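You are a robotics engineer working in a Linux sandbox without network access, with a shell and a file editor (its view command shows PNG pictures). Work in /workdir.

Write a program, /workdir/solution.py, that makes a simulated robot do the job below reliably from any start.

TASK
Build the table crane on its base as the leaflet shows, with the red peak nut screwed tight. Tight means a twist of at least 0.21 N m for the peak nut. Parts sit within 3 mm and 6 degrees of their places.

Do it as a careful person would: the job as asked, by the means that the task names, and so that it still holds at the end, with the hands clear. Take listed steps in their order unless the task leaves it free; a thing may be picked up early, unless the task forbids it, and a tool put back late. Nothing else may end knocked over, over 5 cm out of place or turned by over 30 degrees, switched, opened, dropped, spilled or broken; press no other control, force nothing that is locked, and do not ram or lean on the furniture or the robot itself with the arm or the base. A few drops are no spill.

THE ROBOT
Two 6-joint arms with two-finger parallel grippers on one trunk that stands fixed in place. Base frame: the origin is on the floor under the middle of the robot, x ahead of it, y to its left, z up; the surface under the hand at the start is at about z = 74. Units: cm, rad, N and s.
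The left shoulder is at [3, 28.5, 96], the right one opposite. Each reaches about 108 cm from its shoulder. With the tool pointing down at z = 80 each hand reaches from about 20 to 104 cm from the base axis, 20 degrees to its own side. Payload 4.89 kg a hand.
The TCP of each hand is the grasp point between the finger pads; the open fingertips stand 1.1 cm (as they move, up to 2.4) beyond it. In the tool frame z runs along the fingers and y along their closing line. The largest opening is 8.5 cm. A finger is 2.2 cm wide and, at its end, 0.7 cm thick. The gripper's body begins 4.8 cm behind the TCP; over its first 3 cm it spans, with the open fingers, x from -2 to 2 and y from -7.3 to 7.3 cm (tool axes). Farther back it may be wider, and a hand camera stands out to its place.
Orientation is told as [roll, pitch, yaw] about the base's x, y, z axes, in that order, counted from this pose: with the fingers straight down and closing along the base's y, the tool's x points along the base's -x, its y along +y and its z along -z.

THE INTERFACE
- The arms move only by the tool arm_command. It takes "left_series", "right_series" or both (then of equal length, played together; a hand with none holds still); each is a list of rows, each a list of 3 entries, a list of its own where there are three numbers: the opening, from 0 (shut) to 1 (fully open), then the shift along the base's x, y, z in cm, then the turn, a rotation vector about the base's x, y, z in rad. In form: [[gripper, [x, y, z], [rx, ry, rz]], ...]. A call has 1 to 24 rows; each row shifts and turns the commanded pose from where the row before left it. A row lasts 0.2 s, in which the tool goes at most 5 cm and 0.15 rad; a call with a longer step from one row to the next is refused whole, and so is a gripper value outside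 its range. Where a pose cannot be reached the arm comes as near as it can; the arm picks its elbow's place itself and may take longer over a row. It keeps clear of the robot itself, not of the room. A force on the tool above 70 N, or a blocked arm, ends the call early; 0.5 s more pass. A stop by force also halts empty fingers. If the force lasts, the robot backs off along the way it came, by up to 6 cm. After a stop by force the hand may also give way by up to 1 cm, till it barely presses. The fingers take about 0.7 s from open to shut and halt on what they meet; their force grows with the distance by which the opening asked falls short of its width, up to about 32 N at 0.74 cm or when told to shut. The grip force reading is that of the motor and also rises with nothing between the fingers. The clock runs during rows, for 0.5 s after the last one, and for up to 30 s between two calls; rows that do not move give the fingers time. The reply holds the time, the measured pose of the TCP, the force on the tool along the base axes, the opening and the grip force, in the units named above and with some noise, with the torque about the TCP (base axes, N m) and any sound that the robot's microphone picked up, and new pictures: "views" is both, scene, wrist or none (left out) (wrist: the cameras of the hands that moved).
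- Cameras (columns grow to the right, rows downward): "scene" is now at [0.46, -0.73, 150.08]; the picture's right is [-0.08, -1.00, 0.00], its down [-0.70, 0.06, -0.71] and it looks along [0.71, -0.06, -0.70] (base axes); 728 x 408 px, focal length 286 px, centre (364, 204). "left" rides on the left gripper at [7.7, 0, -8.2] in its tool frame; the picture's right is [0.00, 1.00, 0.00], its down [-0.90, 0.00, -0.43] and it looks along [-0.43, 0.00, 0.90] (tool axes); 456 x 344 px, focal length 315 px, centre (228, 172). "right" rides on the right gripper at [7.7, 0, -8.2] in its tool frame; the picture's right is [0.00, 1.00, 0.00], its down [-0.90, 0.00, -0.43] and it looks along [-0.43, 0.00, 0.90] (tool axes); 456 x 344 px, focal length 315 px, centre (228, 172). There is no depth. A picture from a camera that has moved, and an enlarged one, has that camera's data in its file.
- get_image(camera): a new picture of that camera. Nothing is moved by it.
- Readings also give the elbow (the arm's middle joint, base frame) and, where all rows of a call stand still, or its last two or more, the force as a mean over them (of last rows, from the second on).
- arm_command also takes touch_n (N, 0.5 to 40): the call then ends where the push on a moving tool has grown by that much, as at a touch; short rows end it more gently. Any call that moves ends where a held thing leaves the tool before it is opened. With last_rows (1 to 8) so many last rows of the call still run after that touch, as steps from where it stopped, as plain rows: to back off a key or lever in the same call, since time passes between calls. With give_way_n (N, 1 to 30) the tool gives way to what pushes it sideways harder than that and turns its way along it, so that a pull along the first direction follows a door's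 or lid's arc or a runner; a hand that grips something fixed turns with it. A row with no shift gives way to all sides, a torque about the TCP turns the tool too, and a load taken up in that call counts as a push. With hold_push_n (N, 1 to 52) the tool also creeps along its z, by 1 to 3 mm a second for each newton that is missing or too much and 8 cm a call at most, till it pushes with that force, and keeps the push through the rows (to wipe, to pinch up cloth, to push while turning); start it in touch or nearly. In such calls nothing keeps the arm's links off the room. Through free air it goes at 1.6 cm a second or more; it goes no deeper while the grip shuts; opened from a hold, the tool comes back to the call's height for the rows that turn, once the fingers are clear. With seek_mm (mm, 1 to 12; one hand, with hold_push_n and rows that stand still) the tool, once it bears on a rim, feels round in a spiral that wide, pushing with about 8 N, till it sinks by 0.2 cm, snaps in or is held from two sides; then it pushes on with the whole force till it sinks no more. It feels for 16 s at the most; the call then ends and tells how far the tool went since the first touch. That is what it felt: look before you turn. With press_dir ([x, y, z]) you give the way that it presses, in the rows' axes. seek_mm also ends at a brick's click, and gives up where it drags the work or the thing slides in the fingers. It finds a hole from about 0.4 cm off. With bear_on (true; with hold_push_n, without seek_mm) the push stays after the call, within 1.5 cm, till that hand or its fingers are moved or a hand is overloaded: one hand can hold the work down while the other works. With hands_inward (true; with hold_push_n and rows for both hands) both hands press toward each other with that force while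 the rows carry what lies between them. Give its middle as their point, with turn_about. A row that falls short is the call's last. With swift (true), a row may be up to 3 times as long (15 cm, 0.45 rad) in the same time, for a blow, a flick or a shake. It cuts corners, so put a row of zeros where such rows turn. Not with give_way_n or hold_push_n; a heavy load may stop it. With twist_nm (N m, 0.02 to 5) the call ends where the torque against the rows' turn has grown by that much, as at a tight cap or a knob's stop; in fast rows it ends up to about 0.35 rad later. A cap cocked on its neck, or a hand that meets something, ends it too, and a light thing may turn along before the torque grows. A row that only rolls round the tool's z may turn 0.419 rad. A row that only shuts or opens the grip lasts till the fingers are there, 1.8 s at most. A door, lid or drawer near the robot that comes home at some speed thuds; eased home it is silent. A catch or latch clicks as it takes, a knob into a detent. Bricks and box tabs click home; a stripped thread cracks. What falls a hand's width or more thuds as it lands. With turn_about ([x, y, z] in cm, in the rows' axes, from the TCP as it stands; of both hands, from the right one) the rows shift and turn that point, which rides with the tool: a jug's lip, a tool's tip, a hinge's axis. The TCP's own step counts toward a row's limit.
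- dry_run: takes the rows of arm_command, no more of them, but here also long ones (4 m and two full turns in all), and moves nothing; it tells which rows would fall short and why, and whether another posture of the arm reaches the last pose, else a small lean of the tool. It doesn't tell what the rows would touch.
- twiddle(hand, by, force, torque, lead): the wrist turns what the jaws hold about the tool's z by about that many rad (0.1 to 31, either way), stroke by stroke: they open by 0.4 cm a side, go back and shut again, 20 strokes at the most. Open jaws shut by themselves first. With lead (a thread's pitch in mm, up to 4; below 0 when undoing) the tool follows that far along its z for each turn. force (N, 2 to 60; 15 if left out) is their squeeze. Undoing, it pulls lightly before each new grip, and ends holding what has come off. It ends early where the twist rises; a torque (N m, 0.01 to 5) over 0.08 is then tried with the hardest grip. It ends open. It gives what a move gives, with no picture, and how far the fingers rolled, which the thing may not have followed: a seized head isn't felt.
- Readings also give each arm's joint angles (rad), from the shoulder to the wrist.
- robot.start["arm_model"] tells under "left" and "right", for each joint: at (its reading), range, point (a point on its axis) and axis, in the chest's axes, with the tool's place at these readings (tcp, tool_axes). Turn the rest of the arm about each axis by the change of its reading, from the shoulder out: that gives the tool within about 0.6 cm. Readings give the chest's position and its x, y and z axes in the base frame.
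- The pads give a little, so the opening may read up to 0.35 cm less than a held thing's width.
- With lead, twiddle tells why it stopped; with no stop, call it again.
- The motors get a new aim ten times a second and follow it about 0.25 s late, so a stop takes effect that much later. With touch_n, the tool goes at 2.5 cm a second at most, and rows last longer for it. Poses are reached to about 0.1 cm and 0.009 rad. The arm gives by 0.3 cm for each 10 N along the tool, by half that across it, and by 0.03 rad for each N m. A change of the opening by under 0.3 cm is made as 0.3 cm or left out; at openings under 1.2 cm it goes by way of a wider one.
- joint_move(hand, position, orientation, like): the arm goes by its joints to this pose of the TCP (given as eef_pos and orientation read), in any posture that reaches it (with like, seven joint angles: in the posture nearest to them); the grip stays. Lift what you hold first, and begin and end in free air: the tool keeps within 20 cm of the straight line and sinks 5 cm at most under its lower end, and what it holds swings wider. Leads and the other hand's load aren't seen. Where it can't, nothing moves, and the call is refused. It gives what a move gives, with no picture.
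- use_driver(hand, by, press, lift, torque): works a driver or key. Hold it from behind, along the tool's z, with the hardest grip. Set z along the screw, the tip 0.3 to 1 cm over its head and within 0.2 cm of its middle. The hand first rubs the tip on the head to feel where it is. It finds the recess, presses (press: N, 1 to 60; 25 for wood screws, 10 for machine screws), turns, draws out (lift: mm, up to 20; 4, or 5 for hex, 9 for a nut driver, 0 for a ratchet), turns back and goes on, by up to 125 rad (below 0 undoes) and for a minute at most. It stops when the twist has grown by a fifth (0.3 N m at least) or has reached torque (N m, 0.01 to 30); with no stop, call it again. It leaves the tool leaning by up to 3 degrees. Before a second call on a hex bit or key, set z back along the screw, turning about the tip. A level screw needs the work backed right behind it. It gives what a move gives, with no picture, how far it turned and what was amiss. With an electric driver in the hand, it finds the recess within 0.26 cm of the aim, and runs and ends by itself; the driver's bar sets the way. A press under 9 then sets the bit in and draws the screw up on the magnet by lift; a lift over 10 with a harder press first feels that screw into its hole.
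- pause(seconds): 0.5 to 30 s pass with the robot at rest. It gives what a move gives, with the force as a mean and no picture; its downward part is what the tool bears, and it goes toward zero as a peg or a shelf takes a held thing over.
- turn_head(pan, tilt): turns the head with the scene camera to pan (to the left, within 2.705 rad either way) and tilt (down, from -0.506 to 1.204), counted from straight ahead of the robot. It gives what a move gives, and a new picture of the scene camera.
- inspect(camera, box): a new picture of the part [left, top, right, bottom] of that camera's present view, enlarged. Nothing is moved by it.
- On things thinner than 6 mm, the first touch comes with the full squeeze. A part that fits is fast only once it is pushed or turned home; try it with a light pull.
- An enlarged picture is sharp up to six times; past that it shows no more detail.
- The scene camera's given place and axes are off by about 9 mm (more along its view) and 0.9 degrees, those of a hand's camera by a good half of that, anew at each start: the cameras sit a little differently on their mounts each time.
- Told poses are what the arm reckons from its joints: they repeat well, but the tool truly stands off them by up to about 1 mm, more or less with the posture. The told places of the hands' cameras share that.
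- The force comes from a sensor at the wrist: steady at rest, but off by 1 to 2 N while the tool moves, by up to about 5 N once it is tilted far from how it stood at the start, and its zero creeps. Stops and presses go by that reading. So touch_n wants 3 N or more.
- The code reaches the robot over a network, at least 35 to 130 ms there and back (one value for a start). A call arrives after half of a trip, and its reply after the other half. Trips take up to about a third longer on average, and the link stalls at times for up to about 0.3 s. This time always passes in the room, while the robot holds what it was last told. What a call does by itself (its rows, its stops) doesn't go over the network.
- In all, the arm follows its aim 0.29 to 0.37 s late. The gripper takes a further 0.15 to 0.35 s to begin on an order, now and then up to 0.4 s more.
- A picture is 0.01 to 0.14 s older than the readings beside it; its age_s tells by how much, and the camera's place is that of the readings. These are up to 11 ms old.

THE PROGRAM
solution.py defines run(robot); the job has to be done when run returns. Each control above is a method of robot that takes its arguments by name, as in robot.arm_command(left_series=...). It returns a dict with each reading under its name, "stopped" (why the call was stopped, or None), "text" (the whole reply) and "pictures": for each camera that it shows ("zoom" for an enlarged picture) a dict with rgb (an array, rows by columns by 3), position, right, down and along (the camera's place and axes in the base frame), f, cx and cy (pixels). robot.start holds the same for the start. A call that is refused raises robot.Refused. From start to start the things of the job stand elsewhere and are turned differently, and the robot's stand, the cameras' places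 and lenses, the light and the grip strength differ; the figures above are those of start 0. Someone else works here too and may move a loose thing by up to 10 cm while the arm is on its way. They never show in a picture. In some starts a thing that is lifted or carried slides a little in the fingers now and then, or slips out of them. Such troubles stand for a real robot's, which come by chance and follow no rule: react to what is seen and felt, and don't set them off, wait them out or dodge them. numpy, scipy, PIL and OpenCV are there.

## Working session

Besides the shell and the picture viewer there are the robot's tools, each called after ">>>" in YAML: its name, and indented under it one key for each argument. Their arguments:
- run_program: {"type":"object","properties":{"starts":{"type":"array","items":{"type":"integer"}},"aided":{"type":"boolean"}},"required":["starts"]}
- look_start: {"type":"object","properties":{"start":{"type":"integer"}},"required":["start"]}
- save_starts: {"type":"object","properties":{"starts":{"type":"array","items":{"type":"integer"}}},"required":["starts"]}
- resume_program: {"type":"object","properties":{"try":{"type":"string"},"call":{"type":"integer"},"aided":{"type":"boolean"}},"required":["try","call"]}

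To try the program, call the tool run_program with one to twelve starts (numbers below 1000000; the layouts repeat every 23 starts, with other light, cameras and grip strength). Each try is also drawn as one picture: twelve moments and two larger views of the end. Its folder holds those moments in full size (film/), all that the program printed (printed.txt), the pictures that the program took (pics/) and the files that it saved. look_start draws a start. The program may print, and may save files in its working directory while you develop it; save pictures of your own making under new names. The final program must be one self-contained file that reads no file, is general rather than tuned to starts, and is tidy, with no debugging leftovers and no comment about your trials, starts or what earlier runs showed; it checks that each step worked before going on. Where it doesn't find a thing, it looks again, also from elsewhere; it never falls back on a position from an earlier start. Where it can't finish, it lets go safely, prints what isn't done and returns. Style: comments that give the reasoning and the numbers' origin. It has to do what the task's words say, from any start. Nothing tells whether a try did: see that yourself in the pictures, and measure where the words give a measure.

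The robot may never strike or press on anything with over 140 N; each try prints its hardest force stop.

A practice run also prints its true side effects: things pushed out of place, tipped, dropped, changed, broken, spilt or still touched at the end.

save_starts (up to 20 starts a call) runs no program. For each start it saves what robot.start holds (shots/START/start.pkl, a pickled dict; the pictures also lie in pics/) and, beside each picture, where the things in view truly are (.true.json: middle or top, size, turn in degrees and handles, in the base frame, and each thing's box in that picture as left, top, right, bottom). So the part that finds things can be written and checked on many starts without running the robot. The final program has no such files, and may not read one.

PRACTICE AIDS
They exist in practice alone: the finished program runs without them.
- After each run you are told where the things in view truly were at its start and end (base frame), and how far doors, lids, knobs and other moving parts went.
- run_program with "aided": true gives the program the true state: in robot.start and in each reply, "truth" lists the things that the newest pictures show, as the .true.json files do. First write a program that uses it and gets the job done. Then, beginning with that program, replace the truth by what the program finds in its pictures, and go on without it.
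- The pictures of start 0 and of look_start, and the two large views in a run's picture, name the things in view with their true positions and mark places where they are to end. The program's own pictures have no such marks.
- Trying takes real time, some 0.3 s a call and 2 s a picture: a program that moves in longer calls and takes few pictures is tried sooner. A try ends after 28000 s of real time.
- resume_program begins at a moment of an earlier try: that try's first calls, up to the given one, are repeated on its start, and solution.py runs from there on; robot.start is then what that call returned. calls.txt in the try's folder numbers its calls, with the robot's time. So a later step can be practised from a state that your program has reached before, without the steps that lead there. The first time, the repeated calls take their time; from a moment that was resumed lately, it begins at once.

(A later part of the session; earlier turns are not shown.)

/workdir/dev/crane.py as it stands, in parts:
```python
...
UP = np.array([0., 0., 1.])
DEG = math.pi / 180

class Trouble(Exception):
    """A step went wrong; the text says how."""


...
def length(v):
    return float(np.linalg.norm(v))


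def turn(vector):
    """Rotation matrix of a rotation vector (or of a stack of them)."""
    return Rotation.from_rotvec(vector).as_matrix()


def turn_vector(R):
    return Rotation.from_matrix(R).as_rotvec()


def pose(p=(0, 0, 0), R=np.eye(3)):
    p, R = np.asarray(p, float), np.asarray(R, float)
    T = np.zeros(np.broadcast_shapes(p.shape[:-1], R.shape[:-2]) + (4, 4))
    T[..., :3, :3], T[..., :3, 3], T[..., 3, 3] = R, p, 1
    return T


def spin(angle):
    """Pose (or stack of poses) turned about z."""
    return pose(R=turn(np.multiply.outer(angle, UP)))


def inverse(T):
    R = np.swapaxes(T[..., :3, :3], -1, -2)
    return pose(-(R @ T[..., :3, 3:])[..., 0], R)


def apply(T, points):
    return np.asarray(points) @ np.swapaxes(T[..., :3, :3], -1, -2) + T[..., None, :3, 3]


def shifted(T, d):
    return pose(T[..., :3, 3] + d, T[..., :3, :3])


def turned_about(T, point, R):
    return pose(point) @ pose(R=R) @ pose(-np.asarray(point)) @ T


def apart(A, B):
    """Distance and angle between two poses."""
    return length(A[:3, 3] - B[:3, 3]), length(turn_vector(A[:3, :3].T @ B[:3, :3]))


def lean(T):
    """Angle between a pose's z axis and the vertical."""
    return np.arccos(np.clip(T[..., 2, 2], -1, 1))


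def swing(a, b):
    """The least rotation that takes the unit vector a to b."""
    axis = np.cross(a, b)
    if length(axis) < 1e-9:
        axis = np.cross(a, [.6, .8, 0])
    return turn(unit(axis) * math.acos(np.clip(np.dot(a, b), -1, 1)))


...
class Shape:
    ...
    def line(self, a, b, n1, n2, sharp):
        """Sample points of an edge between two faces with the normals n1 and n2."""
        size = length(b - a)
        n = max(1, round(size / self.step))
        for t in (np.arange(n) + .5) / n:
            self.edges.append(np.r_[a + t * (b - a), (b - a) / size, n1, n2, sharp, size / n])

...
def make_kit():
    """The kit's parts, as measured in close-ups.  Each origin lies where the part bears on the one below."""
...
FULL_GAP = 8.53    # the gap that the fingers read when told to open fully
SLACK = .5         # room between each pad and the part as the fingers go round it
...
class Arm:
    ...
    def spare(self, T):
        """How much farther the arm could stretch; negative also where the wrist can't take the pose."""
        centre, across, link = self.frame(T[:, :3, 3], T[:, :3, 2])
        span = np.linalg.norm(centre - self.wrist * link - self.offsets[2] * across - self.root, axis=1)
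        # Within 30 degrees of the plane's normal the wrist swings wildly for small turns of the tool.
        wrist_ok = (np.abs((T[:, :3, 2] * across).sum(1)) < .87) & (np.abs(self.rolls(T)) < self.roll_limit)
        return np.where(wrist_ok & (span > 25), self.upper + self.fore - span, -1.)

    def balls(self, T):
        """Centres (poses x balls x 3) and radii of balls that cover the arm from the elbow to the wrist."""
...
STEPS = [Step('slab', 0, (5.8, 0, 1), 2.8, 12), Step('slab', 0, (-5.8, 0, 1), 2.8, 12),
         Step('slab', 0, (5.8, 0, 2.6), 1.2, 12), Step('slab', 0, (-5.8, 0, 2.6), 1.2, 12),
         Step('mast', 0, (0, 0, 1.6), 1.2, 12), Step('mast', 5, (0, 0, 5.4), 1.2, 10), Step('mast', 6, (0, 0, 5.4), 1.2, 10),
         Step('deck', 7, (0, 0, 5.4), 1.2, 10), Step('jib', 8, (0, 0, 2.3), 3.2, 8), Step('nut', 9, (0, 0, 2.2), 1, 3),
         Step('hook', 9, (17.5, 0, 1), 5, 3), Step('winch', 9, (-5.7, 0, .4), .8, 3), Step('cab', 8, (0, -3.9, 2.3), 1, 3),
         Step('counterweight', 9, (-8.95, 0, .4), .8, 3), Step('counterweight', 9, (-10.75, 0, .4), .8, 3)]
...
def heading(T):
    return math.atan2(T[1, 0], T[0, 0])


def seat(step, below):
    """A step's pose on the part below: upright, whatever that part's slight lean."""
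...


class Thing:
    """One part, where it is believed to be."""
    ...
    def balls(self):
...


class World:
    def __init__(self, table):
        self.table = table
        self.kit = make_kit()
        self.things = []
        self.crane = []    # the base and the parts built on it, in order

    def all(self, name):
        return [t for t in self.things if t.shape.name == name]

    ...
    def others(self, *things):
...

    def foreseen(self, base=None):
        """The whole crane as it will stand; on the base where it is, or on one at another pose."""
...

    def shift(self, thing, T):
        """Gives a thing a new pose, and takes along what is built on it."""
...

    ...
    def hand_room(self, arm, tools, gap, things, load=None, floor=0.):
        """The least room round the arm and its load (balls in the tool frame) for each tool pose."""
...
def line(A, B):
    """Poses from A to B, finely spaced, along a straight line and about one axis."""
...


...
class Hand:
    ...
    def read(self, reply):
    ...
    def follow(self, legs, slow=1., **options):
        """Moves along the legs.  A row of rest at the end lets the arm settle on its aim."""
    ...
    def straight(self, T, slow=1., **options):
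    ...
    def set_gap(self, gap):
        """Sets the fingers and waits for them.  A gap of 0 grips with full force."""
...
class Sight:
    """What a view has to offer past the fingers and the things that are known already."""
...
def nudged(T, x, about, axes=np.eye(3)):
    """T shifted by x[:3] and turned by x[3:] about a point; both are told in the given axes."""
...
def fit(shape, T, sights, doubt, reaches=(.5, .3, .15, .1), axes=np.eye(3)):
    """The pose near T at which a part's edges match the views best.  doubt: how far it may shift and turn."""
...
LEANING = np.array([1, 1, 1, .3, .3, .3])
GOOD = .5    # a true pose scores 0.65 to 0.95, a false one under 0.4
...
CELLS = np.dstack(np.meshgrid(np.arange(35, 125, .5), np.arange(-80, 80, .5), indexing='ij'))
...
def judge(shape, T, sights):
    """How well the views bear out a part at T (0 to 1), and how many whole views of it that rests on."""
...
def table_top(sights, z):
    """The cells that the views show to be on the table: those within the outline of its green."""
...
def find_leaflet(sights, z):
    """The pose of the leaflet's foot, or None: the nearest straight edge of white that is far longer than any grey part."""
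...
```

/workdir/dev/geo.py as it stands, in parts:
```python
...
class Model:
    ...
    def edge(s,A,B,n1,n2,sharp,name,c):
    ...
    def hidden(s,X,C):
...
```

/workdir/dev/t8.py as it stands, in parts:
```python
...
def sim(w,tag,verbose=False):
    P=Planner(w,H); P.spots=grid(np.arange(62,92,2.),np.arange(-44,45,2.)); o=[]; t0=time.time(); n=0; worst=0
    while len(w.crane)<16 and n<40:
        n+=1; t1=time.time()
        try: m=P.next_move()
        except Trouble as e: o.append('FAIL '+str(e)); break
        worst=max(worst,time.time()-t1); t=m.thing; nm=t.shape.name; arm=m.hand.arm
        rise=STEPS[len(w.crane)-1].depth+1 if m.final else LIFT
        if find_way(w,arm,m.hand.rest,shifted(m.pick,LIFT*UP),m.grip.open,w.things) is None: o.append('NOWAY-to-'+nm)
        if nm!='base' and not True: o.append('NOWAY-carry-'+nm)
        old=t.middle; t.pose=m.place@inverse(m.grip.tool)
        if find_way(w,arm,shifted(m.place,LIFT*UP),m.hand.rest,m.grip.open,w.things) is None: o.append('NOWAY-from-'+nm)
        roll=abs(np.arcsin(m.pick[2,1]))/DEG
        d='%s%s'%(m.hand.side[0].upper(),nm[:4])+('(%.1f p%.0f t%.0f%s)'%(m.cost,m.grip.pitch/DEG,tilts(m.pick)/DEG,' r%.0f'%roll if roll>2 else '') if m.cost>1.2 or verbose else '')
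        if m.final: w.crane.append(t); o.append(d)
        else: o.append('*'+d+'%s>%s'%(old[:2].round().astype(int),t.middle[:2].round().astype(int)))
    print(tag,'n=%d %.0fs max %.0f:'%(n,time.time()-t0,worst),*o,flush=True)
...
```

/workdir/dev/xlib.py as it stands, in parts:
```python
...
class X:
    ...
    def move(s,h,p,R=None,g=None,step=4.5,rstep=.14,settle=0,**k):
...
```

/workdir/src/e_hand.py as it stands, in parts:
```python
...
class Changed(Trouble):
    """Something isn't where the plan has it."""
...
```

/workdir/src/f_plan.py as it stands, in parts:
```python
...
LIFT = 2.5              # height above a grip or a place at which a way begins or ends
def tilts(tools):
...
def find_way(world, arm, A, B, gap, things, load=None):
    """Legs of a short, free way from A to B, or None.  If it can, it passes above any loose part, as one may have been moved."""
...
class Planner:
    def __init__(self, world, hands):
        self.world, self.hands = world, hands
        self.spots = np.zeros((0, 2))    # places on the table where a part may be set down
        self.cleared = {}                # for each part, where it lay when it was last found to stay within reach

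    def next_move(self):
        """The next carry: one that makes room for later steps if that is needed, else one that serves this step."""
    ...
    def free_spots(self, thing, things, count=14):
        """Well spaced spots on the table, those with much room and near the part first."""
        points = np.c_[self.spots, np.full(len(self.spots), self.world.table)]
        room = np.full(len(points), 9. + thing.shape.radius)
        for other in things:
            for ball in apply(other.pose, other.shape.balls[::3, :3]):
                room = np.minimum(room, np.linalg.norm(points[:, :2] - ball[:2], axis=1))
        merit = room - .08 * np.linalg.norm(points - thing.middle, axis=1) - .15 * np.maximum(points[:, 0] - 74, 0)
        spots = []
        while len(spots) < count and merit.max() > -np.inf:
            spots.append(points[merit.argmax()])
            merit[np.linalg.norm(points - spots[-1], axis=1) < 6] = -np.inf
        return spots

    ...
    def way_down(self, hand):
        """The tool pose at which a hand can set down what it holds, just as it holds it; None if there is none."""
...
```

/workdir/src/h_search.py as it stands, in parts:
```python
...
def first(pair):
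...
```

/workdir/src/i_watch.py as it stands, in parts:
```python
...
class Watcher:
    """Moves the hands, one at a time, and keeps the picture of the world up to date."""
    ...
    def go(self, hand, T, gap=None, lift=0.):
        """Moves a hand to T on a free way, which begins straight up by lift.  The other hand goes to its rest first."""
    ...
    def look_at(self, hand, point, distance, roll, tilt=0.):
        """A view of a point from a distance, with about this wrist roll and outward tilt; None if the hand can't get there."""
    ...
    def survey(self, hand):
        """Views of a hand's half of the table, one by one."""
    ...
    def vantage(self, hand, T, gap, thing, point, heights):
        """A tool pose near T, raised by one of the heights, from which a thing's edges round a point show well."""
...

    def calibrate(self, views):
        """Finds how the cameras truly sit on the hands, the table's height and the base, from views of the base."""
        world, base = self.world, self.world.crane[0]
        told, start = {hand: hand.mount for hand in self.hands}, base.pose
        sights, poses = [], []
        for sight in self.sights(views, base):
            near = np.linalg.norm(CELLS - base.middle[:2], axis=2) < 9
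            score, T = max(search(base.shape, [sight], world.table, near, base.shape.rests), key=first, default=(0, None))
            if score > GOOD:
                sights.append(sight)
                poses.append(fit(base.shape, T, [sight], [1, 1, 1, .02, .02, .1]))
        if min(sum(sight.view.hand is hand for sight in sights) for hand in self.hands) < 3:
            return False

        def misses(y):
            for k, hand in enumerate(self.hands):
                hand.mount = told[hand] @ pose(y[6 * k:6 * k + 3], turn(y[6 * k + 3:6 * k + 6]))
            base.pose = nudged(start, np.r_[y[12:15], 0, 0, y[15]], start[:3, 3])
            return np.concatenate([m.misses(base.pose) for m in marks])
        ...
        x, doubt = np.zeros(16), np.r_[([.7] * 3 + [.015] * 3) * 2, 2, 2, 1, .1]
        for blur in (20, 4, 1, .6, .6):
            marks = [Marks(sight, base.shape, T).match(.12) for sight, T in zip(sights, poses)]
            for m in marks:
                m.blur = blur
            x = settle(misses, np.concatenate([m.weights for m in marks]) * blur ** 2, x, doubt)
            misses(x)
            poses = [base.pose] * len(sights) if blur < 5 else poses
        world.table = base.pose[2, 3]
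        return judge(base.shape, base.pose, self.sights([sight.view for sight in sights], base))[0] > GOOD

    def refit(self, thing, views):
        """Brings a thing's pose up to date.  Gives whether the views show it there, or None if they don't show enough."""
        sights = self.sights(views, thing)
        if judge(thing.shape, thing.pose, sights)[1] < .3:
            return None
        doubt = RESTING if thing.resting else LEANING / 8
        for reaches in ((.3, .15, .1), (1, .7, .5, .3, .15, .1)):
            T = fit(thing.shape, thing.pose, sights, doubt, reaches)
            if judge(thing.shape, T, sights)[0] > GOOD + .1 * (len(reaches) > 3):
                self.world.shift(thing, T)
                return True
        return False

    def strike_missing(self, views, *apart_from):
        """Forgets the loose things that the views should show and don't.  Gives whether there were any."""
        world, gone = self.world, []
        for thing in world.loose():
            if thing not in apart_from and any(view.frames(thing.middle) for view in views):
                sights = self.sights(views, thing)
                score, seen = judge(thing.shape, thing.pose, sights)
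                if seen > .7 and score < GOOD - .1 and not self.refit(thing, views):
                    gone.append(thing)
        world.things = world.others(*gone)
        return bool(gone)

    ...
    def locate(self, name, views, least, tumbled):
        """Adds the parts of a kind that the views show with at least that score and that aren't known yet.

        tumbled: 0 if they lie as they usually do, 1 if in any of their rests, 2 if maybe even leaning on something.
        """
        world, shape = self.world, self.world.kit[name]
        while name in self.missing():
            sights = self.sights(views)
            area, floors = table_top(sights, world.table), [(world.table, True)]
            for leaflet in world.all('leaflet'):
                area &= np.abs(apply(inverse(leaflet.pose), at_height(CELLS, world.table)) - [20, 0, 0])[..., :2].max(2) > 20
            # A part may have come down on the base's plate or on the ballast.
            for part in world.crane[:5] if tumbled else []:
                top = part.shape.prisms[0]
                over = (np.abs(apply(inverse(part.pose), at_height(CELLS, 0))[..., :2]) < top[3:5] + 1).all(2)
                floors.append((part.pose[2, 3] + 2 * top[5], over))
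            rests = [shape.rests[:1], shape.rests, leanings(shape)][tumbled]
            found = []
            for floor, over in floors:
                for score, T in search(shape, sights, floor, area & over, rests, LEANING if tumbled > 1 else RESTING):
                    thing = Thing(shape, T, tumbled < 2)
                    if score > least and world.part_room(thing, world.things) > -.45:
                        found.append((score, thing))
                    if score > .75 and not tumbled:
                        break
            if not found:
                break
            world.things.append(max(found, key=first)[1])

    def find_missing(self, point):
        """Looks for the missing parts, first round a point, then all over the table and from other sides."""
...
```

```bash
cd /workdir && python - <<'E'
s=open('src/i_watch.py').read()
s=s.replace("""        sights, poses = [], []
        for sight in""","""        sights, poses, half_turn = [], [], spin(math.pi)
        for sight in""")
s=s.replace("""                poses.append(fit(base.shape, T, [sight], [1, 1, 1, .02, .02, .1]))""","""                T = min(T, T @ half_turn, key=lambda T: apart(T, start)[1])
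                poses.append(fit(base.shape, T, [sight], [1, 1, 1, .02, .02, .1]))""")
s=s.replace("""        return judge(base.shape, base.pose, self.sights([sight.view for sight in sights], base))[0] > GOOD
""","""        # Only the stripe tells the front from the back, and a single view may have it hidden.
        sights = self.sights([sight.view for sight in sights], base)
        score, base.pose = max(((judge(base.shape, T, sights)[0], T) for T in (base.pose, base.pose @ half_turn)), key=first)
        return score > GOOD
""")
s=s.replace('''    def calibrate(self, views):''','''    def get_bearings(self):
        """Surveys the table, calibrates the cameras on the base and finds the parts."""
        world = self.world
        views = [view for hand in self.hands for view in self.survey(hand)]
        self.place_leaflet(views)
        for view in views[::-1]:
            self.locate('base', [view], GOOD + .1, 0)
        if not world.all('base'):
            raise Trouble('the base is nowhere to be seen')
        world.crane = world.all('base')
        # Rolled and tilted views tell a camera's shift from its turn, and both from the table's height.
        for hand in self.hands[::-1]:
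            for distance, roll, tilt in ((30, 0, 0), (24, 1.5, 0), (24, 0, .6), (24, -1.5, 0)):
                views += filter(None, [self.look_at(hand, world.crane[0].middle, distance, roll, tilt)])
        if not self.calibrate(views[-8:]):
            raise Trouble('the views of the base do not agree')
        self.place_leaflet(views)
        for name in self.missing():
            self.locate(name, views, GOOD + .1, 0)
        # Parts are set down at least 8 cm from the table's edge.
        inner = cv2.erode(table_top(self.sights(views), world.table).view(np.uint8), np.ones((33, 33), np.uint8))
        world.spots = CELLS[::4, ::4][(inner[::4, ::4] > 0) & (np.abs(CELLS[::4, ::4] - [70, 0]) < [21, 45]).all(2)]

    def place_leaflet(self, views):
        world = self.world
        T = find_leaflet([Sight(view, []) for view in views], world.table)
        if T is not None:
            world.things = world.others(*world.all('leaflet')) + [Thing(world.kit['leaflet'], T)]

    def calibrate(self, views):''')
s=s.replace("""                if seen > .7 and score < GOOD - .1 and not self.refit(thing, views):
                    gone.append(thing)""","""                if seen > .7 and score < GOOD - .1 and not self.refit(thing, views):
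                    note('gone', thing.shape.name, thing.middle, score, seen)
                    gone.append(thing)""")
s=s.replace("""            if judge(thing.shape, T, sights)[0] > GOOD + .1 * (len(reaches) > 3):
""","""            note('refit', thing.shape.name, judge(thing.shape, T, sights), apart(T, thing.pose))
            if judge(thing.shape, T, sights)[0] > GOOD + .1 * (len(reaches) > 3):
""")
s=s.replace("""            world.things.append(max(found, key=first)[1])
""","""            world.things.append(max(found, key=first)[1])
            note('found', name, max(found, key=first)[0], world.things[-1].middle, lean(world.things[-1].pose) / DEG, tumbled)
""")
s=s.replace("""        world.table = base.pose[2, 3]
""","""        world.table = base.pose[2, 3]
        note('calibrated', x)
""")
open('src/i_watch.py','w').write(s)
s=open('src/f_plan.py').read()
s=s.replace("        self.spots = np.zeros((0, 2))    # places on the table where a part may be set down\n        self.cleared = {}                #","        self.cleared = {}    #")
s=s.replace("np.c_[self.spots, np.full(len(self.spots), self.world.table)]","np.c_[self.world.spots, np.full(len(self.world.spots), self.world.table)]")
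s=s.replace("for ball in apply(other.pose, other.shape.balls[::3, :3]):\n                room = np.minimum(room, np.linalg.norm(points[:, :2] - ball[:2], axis=1))","room = np.minimum(room, np.linalg.norm(points[:, None, :2] - other.balls[0][:, ::3, :2], axis=2).min(1))")
open('src/f_plan.py','w').write(s)
s=open('src/d_world.py').read()
s=s.replace("        self.crane = []    # the base and the parts built on it, in order\n","        self.crane = []                  # the base and the parts built on it, in order\n        self.spots = np.zeros((0, 2))    # places on the table where a part may be set down\n")
open('src/d_world.py','w').write(s)
s=open('src/a_head.py').read()
s=s.replace("class Trouble(","def note(*a):\n    pass\n\n\nclass Trouble(")
open('src/a_head.py','w').write(s)
E
sed -i 's/P=Planner(w,H); P.spots=/P=Planner(w,H); w.spots=/' dev/t8.py
cat > src/j_build.py <<'E'
# ----------------------------------------------------------------- building

GENTLE = 30        # slows a straight move to 0.8 cm a second, so that a touch stops it within 0.2 cm
SEATED = .35       # under half of the shallowest fit's depth
PITCH_MM = 1.25    # of the nut's thread, from how far it sinks in a turn
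TORQUE = .27       # the task asks for 0.21 N m; the reading is off by up to 0.03
IN_HAND = np.array([.3, .1, .3, .02, .15, .02])    # how far a held part may be off, in the tool's axes


class Builder:
    def __init__(self, robot):
        self.robot = robot
        self.hands = [Hand(robot, side) for side in ('left', 'right')]
        self.world = World(74.)
        self.watcher = Watcher(self.world, self.hands)
        self.planner = Planner(self.world, self.hands)
        self.tight = False
        self.lost_at = np.array([75., 0, 74])    # where to begin looking for a missing part

    def build(self):
        """Does the next thing that needs doing, until all is done or too much has gone wrong at one step."""
        world, troubles, sought = self.world, collections.Counter(), None
        self.watcher.get_bearings()
        while True:
            number, missing = len(world.crane), self.watcher.missing()
            holder = next((hand for hand in self.hands if hand.holds), None)
            try:
                if holder:
                    self.put_down(holder, self.planner.way_down(holder))
                elif set(missing) - {'stand'} and sought != (missing, sum(troubles.values())):
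                    self.watcher.find_missing(self.lost_at)
                    sought = self.watcher.missing(), sum(troubles.values())
                elif world.crane[-1].shape.name == 'nut' and not self.tight:
                    self.tighten()
                    self.square_up()
                elif number <= len(STEPS):
                    self.carry(self.planner.next_move())
                else:
                    return self.square_up()
            except (Trouble, self.robot.Refused) as trouble:
                print('Step %d: %s.' % (number, trouble))
                if isinstance(trouble, Dropped):
                    self.forget(self.watcher.active.holds)
                    self.watcher.active.holds = None
                troubles[number] += 1
                if troubles[number] > 10:
                    raise Trouble('step %d went wrong too often' % number)

    def forget(self, thing):
        self.lost_at = thing.middle
        self.world.things = self.world.others(thing)

    def carry(self, move):
        note('move', move.hand.side, move.thing.shape.name, move.final, move.cost, move.grip.pitch / DEG, tilts(move.pick) / DEG)
        self.take(move)
        if move.thing is self.world.crane[0]:
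            self.slide(move.hand, move.place[:3, 3] - move.pick[:3, 3])
        elif move.final:
            self.put_in(move.hand, move.place)
        else:
            self.put_down(move.hand, move.place, LIFT)

    def take(self, move):
        """Looks at a part from close by, goes round it, grips it and checks the grip's width."""
        world, watcher, hand, thing, grip = self.world, self.watcher, move.hand, move.thing, move.grip
        planned = thing.pose
        watcher.go(hand, watcher.vantage(hand, move.pick, grip.open, thing, apply(move.pick, [[0, 0, 1]])[0], (6, 9)), grip.open)
        views = [hand.look()]
        self.lost_at = thing.middle
        if watcher.refit(thing, views) is False:
            self.forget(thing)
            raise Changed('the %s is no longer where it was' % thing.shape.name)
        if watcher.strike_missing(views, thing):
            raise Changed('a part beside the %s is no longer where it was' % thing.shape.name)
        pick = thing.pose @ inverse(planned) @ move.pick
        above = shifted(pick, LIFT * UP)
        way = find_way(world, hand.arm, hand.tool, above, grip.open, world.things)
        if not way or not self.suits(hand, pick, grip.open, world.others(thing)):
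            raise Changed('the %s lies otherwise than planned' % thing.shape.name)
        stopped = hand.follow(way + [line(above, pick)], touch_n=5)
        note('at pick', stopped, hand.tool[:3, 3] - pick[:3, 3])
        if apart(hand.tool, pick)[0] > .3:
            hand.straight(shifted(hand.tool, LIFT * UP))
            raise Trouble('the hand did not get round the %s: %s' % (thing.shape.name, stopped))
        hand.set_gap(0)
        note('gap', hand.gap, grip.width)
        # The pads give by up to 0.35 cm.
        if not -.5 < hand.gap - grip.width < .3:
            hand.set_gap(max(grip.open, hand.gap + 2 * SLACK))
            hand.straight(shifted(hand.tool, LIFT * UP))
            raise Trouble('the fingers did not close on the %s as they should' % thing.shape.name)
        hand.holds, hand.grip, hand.width = thing, grip.tool, grip.width

    def suits(self, hand, T, gap, things):
        """Whether a hand can take up a pose, to within the models' doubt."""
        return hand.arm.spare(T[None])[0] > .1 and self.world.hand_room(hand.arm, T[None], gap, things)[0] > -.05

    def let_go(self, hand):
        thing, hand.holds = hand.holds, None
        hand.set_gap(hand.width + 2 * SLACK)
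        return thing

    def look_back(self, hand, thing, point):
        """Draws the open hand away from a part and looks at it."""
        gap = hand.opening * FULL_GAP
        self.watcher.go(hand, self.watcher.vantage(hand, hand.tool, gap, thing, point, (6, 9)), lift=LIFT)
        return hand.look()

    def check_grip(self, hand, view):
        """Measures how the part sits in the fingers, where it may have slid or turned."""
        thing, sights = hand.holds, [Sight(view, [])]
        axes, pivot = hand.tool[:3, :3], apply(hand.tool, [[0, 0, 1.5]])[0]
        near = [thing.pose]
        far = [nudged(thing.pose, np.r_[0, 0, z, 0, angle, 0], pivot, axes) for z in (0, .7) for angle in np.arange(-.6, .7, .2)]
        found = []
        for starts, enough in ((near, .62), (far, GOOD - .1)):
            poses = [fit(thing.shape, T, sights, IN_HAND, (.4, .25, .15, .08), axes) for T in starts]
            found += [(judge(thing.shape, T, sights)[0], T) for T in poses]
            score, T = max(found, key=first)
            if score > enough:
                change = inverse(hand.tool) @ T @ hand.grip
                note('in hand', thing.shape.name, score, len(found), change[:3, 3], turn_vector(change[:3, :3]) / DEG, hand.gap)
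                thing.pose, hand.grip = T, inverse(T) @ hand.tool
                return True
        note('in hand', thing.shape.name, 'FAILED', score)
        return False

    def put_down(self, hand, place, lift=0.):
        """Sets the held part on the table, with the tool about at place."""
        if place is None:
            raise Trouble('there is no place to set the %s down' % hand.holds.shape.name)
        world, thing = self.world, hand.holds
        goal = place @ inverse(hand.grip)
        self.watcher.go(hand, shifted(place, LIFT * UP), lift=lift)
        view = hand.look()
        if self.watcher.strike_missing([view], thing):
            note('something moved near the spot')
        self.check_grip(hand, view)
        if self.suits(hand, goal @ hand.grip, hand.width + 2 * SLACK, world.others(thing)):
            place = goal @ hand.grip
            hand.straight(shifted(place, LIFT * UP))
        stopped = hand.straight(shifted(place, -.6 * UP), GENTLE / 1.5, touch_n=3)
        note('down', stopped, hand.tool[:3, 3] - place[:3, 3])
        self.let_go(hand)
        thing.pose, thing.resting = goal, True
        if self.watcher.refit(thing, [self.look_back(hand, thing, thing.middle)]) is False:
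            self.forget(thing)
            raise Changed('the %s did not stay as it was set down' % thing.shape.name)

    def slide(self, hand, shift):
        """Slides the gripped base over the table."""
        base = hand.holds
        hand.straight(shifted(hand.tool, shift), 8)
        self.let_go(hand)
        base.pose = shifted(spin(heading(base.pose)), np.r_[base.pose[:2, 3], self.world.table])
        self.watcher.refit(base, [self.look_back(hand, base, base.middle)])

    def check_built(self, part, sights):
        """Brings the pose of a part of the crane up to date.  Gives whether the views show it there."""
        world, name = self.world, part.shape.name
        level = world.foreseen(shifted(spin(0), world.table * UP))[world.crane.index(part)].pose[2, 3]
        # A seated part's height is known.  Only the jib may hang a little askew.
        start = shifted(spin(heading(part.pose)), np.r_[part.pose[:2, 3], level])
        tilt = {'base': .002, 'jib': .02}.get(name, .006)
        for reaches in ((.3, .15, .1), (1.5, 1, .6, .3, .15, .1)):
            T = fit(part.shape, part.pose if name == 'jib' else start, sights, [.5, .5, .03, tilt / 2, tilt, .1], reaches)
            score, seen = judge(part.shape, T, sights)
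            change = inverse(part.pose) @ T
            note('built', name, score, seen, change[:3, 3], turn_vector(change[:3, :3]) / DEG)
            if score > GOOD:
                world.shift(part, T)
                return True
        return False

    def put_in(self, hand, place):
        """Takes the held part to its place on the crane, seats it, lets go and checks that it sits."""
        world, watcher, thing = self.world, self.watcher, hand.holds
        step = STEPS[len(world.crane) - 1]
        below = world.crane[step.on]
        turned = inverse(seat(step, below.pose)) @ place @ inverse(hand.grip)

        def goal(height=0.):
            return shifted(seat(step, below.pose) @ turned @ hand.grip, height * UP)

        clear = step.depth + .7
        # A part that is taken back out of its seat has to come up all the way first.
        lift = clear if apart(thing.pose, seat(step, below.pose))[0] < clear else LIFT
        # The chamfers take up about 0.15 cm; after two misses the hand feels round by that much.
        for aside in np.array([(0, 0), (0, 0), (1, 0), (-1, 0), (0, 1), (0, -1)]) * .14:
            point = seat(step, below.pose)[:3, 3]
            watcher.go(hand, watcher.vantage(hand, goal(), hand.gap, below, point, (clear + 1, clear + 4)), lift=lift)
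            sights, lift = [], 0
            for last in (False, True):
                view = hand.look()
                sights += watcher.sights([view], below)
                if not self.check_grip(hand, view):
                    raise Trouble('the %s sits askew in the fingers' % step.name)
                self.check_built(below, sights)
                if not all(self.suits(hand, goal(h), hand.width + SLACK, world.others(thing)) for h in (0, clear)):
                    raise Trouble('as the %s sits in the fingers, the hand has no room at its place' % step.name)
                if not last:
                    watcher.go(hand, goal(clear))
            if self.seat_part(hand, step, shifted(goal(), np.r_[aside, 0]), clear):
                break
            hand.straight(goal(clear), 4)
        else:
            raise Trouble('the %s does not go in' % step.name)
        self.let_go(hand)
        if step.name == 'nut':
            thing.pose = shifted(seat(step, below.pose) @ turned, .75 * UP)
        else:
            thing.pose = seat(step, below.pose) @ turned
            self.check_seated(hand, thing, step)
        world.crane.append(thing)

    def seat_part(self, hand, step, goal, clear):
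        """Lowers the held part into its place.  Gives whether it went all the way."""
        hand.straight(shifted(goal, clear * UP))
        note('above', hand.tool[:3, 3] - goal[:3, 3])
        firm = step.push > 3
        # The nut only goes as far as the start of the thread, 0.75 cm above its seat.
        end = .75 if step.name == 'nut' else 0.
        for push in sorted({3, step.push}):
            stopped = hand.follow([line(hand.tool, shifted(goal, (end - (.6 if firm else .2)) * UP))], GENTLE, touch_n=push)
            note('push', push, stopped, hand.tool[:3, 3] - goal[:3, 3], hand.force)
        return hand.tool[2, 3] - goal[2, 3] < end + SEATED

    def check_seated(self, hand, thing, step):
        """Looks whether a part that was just let go sits in its place; in doubt, again from the side."""
        world, watcher = self.world, self.watcher
        below, views = world.crane[step.on], [self.look_back(hand, thing, thing.middle)]
        for doubt, reaches in (([.1, .1, .5, .03, .03, .1], (.5, .3, .15, .1)), (LEANING, (1, .7, .5, .3, .15, .1))):
            offset = inverse(seat(step, below.pose)) @ thing.pose
            self.check_built(below, watcher.sights(views, below))
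            expected, sights = seat(step, below.pose) @ offset, watcher.sights(views, thing)
            T = fit(thing.shape, expected, sights, doubt, reaches)
            score, seen = judge(thing.shape, T, sights)
            change = inverse(expected) @ T
            note('seated', step.name, score, seen, change[:3, 3], turn_vector(change[:3, :3]) / DEG)
            if score > GOOD and length(change[:3, 3]) < SEATED and (lean(T) if thing.shape.round else apart(T, expected)[1]) < 5 * DEG:
                thing.pose, thing.resting = T if step.name == 'jib' else shifted(spin(heading(T)), np.r_[T[:2, 3], expected[2, 3]]), True
                return
            thing.pose = expected
            if doubt is not LEANING:
                views += filter(None, [watcher.look_at(hand, thing.middle, 22, roll, .3) for roll in (1.3, -1.3)])
        if score > GOOD:
            thing.pose, thing.resting = T, False
        else:
            self.forget(thing)
        raise Trouble('the %s does not sit in its place' % step.name)

    def reach_nut(self):
        """Brings a hand round the nut's ring from straight above, with open fingers."""
        world, nut = self.world, self.world.crane[10]
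        options = self.planner.options(nut.shape, nut.pose, world.others(nut), LIFT, .01)
        own = np.array([grip.cost for grip in nut.shape.grips])
        hand = min(self.hands, key=lambda h: (options[h][0] + own).min() - (h is self.watcher.active))
        k = (options[hand][0] + own).argmin()
        if np.isinf(options[hand][0][k]):
            raise Trouble('no hand reaches the nut')
        tool, grip = options[hand][1][k], nut.shape.grips[k]
        self.watcher.go(hand, shifted(tool, 5 * UP), grip.open)
        before = nut.pose
        self.check_built(world.crane[9], self.watcher.sights([hand.look()], world.crane[9]))
        tool = shifted(tool, (nut.pose[:3, 3] - before[:3, 3]) * [1, 1, 0])
        hand.follow([line(hand.tool, shifted(tool, LIFT * UP)), line(shifted(tool, LIFT * UP), tool)], touch_n=4)
        if apart(hand.tool, tool)[0] > .3:
            hand.straight(shifted(hand.tool, LIFT * UP))
            raise Trouble('the hand did not get round the nut')
        hand.width = grip.width
        return hand

    def tighten(self):
        """Screws the nut down until the twist rises, and checks that it is on its seat."""
        world, watcher, hand = self.world, self.watcher, self.watcher.active
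        jib, nut = world.crane[9:11]
        if length(hand.tool[:3, 3] - nut.middle) > 1.5:
            hand = self.reach_nut()
        grip = inverse(nut.pose) @ hand.tool
        # The thread takes about 38 rad.  The wrist drifts as it twiddles, so it is centred again every 9 rad.
        for _ in range(9):
            reply = hand.read(self.robot.twiddle(hand=hand.side, by=9., lead=PITCH_MM, torque=TORQUE))
            hand.opening = min(hand.gap / FULL_GAP, 1.)
            view = hand.look()
            height = max(nut.pose[2, 3] - seat(STEPS[9], jib.pose)[2, 3] - reply['fingers rolled'] * PITCH_MM / 20 / math.pi, 0)
            sights = watcher.sights([view], nut)
            T = fit(nut.shape, shifted(seat(STEPS[9], jib.pose), height * UP), sights, [.2, .2, .1, .02, .02, .01])
            score = judge(nut.shape, T, sights)[0]
            note('twiddle', reply['stopped'], reply['fingers rolled'], score, height, T[:3, 3] - seat(STEPS[9], jib.pose)[:3, 3], lean(T) / DEG, reply[hand.side + '_torque'], hand.tool[:3, 3] - T[:3, 3])
            nut.pose = shifted(seat(STEPS[9], jib.pose), height * UP)
            if score < GOOD - .1:
                world.crane.pop()
                self.forget(nut)
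                raise Trouble('the nut is not on its stud')
            if 'torque' in (reply['stopped'] or ''):
                nut.pose = seat(STEPS[9], jib.pose)
                self.tight = True
                hand.straight(shifted(hand.tool, LIFT * UP))
                return
            hand.straight(pose(nut.pose[:3, 3] + grip[2, 3] * UP, swing(hand.tool[:3, 2], -UP) @ hand.tool[:3, :3]), 4)
        raise Trouble('the nut does not get tight')

    def square_up(self):
        """Turns the jib back in line with the base.  Tightening twists the tower by the play of its joints."""
        world, watcher = self.world, self.watcher
        base, jib = world.crane[0], world.crane[9]
        for attempt in range(4):
            hand = watcher.active
            views = list(filter(None, [watcher.look_at(hand, jib.middle, 24, roll, .35) for roll in (.5, -.5)]))
            for part in (base, jib):
                self.check_built(part, watcher.sights(views, part))
            twist = heading(inverse(base.pose) @ jib.pose)
            note('twist', twist / DEG, (inverse(base.pose) @ jib.pose)[:3, 3], turn_vector((inverse(base.pose) @ jib.pose)[:3, :3]) / DEG)
            # 0.6 degrees are under 2 mm at the jib's tip.
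            if abs(twist) < .6 * DEG or attempt == 3:
                return
            hand = self.reach_nut()
            hand.set_gap(0)
            # The twist limit is far under what would undo the nut.
            stopped = hand.straight(turned_about(hand.tool, jib.pose[:3, 3], turn(-twist * UP)), 8, twist_nm=.1)
            note('turned', stopped)
            hand.set_gap(hand.width + 2 * SLACK)
            hand.straight(shifted(hand.tool, LIFT * UP))
            world.shift(jib, turned_about(jib.pose, jib.pose[:3, 3], turn(-twist * UP)))

    def withdraw(self):
        """Leaves nothing in the fingers and takes both hands away from the table."""
        for hand in sorted(self.hands, key=lambda hand: hand is not self.watcher.active):
            try:
                if hand.holds:
                    self.put_down(hand, self.planner.way_down(hand))
            except (Trouble, self.robot.Refused) as trouble:
                print('Letting go: %s.' % trouble)
                hand.holds = None
            try:
                self.watcher.go(hand, hand.rest)
            except (Trouble, self.robot.Refused) as trouble:
                print('Drawing back: %s.' % trouble)


def run(robot):
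    builder = Builder(robot)
    try:
        builder.build()
        print('The crane is built and its nut is tight.')
    except (Trouble, robot.Refused) as trouble:
        left = [step.name for step in STEPS[max(len(builder.world.crane) - 1, 0):]]
        print('Gave up: %s. Not built in: %s. The nut is %s.'
              % (trouble, ', '.join(left) or 'nothing', 'tight' if builder.tight else 'not tight'))
    builder.withdraw()
E
cat > dev/harness.py <<'E'
"""Development only: runs the program with recording and notes in a file."""
import sys,time,traceback,pickle; sys.path.insert(0,'/workdir/dev')
import numpy as np, crane as C, rec, truth
def fmt(a):
    if isinstance(a,(float,np.floating)): return '%.2f'%a
    if isinstance(a,(tuple,list,np.ndarray)): return '['+' '.join(fmt(x) for x in a)+']'
    return str(a)[:48]
def run(robot,hook=None,main=None):
    r=rec.Rec(robot); log=open('notes.txt','w'); B=[]; t0=time.process_time()
    def note(*a): log.write('%3d %5.0f '%(r.n,r.t)+' '.join(map(fmt,a))+'\n'); log.flush()
    C.note=note
    def pr(*a): note('!!',*[str(x) for x in a]); log.write('    '+' '.join(map(str,a))+'\n'); print('%d %.0fs'%(r.n,r.t),*a)
    C.print=pr
    init=C.Builder.__init__
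    def binit(s,rb): init(s,rb); B.append(s); hook and hook(s,r,note)
    look=C.Hand.look
    def hlook(h):
        w=B[0].world; r.tag=sys._getframe(1).f_code.co_name
        r.note('world',h.side,h.tool,h.gap,[(t.shape.name,t.pose,t is h.holds) for t in w.things],h.mount,w.table)
        return look(h)
    C.Builder.__init__=binit; C.Hand.look=hlook
    try: (main or C.run)(r)
    except Exception: note('CRASH'); print(traceback.format_exc()[-1500:])
    finally: C.Builder.__init__=init; C.Hand.look=look
    print('calls',r.n,'t',r.t,'cpu %.0f'%(time.process_time()-t0))
E
cat > solution.py <<'E'
import sys; sys.path.insert(0,'/workdir/dev')
import harness
def run(robot): harness.run(robot)
E
./build.sh; python -c "
import sys; sys.path.insert(0,'dev'); import crane,time; t=time.time(); k=crane.make_kit(); print(time.time()-t,{n:len(s.grips) for n,s in k.items()})"; python -m pyflakes dev/crane.py 2>&1 | head
```

```text
0.6581845283508301 {'leaflet': 0, 'base': 32, 'mast': 135, 'jib': 228, 'deck': 248, 'stand': 0, 'slab': 270, 'cab': 432, 'winch': 186, 'nut': 208, 'hook': 203, 'counterweight': 392}
python3.13: No module named pyflakes
```

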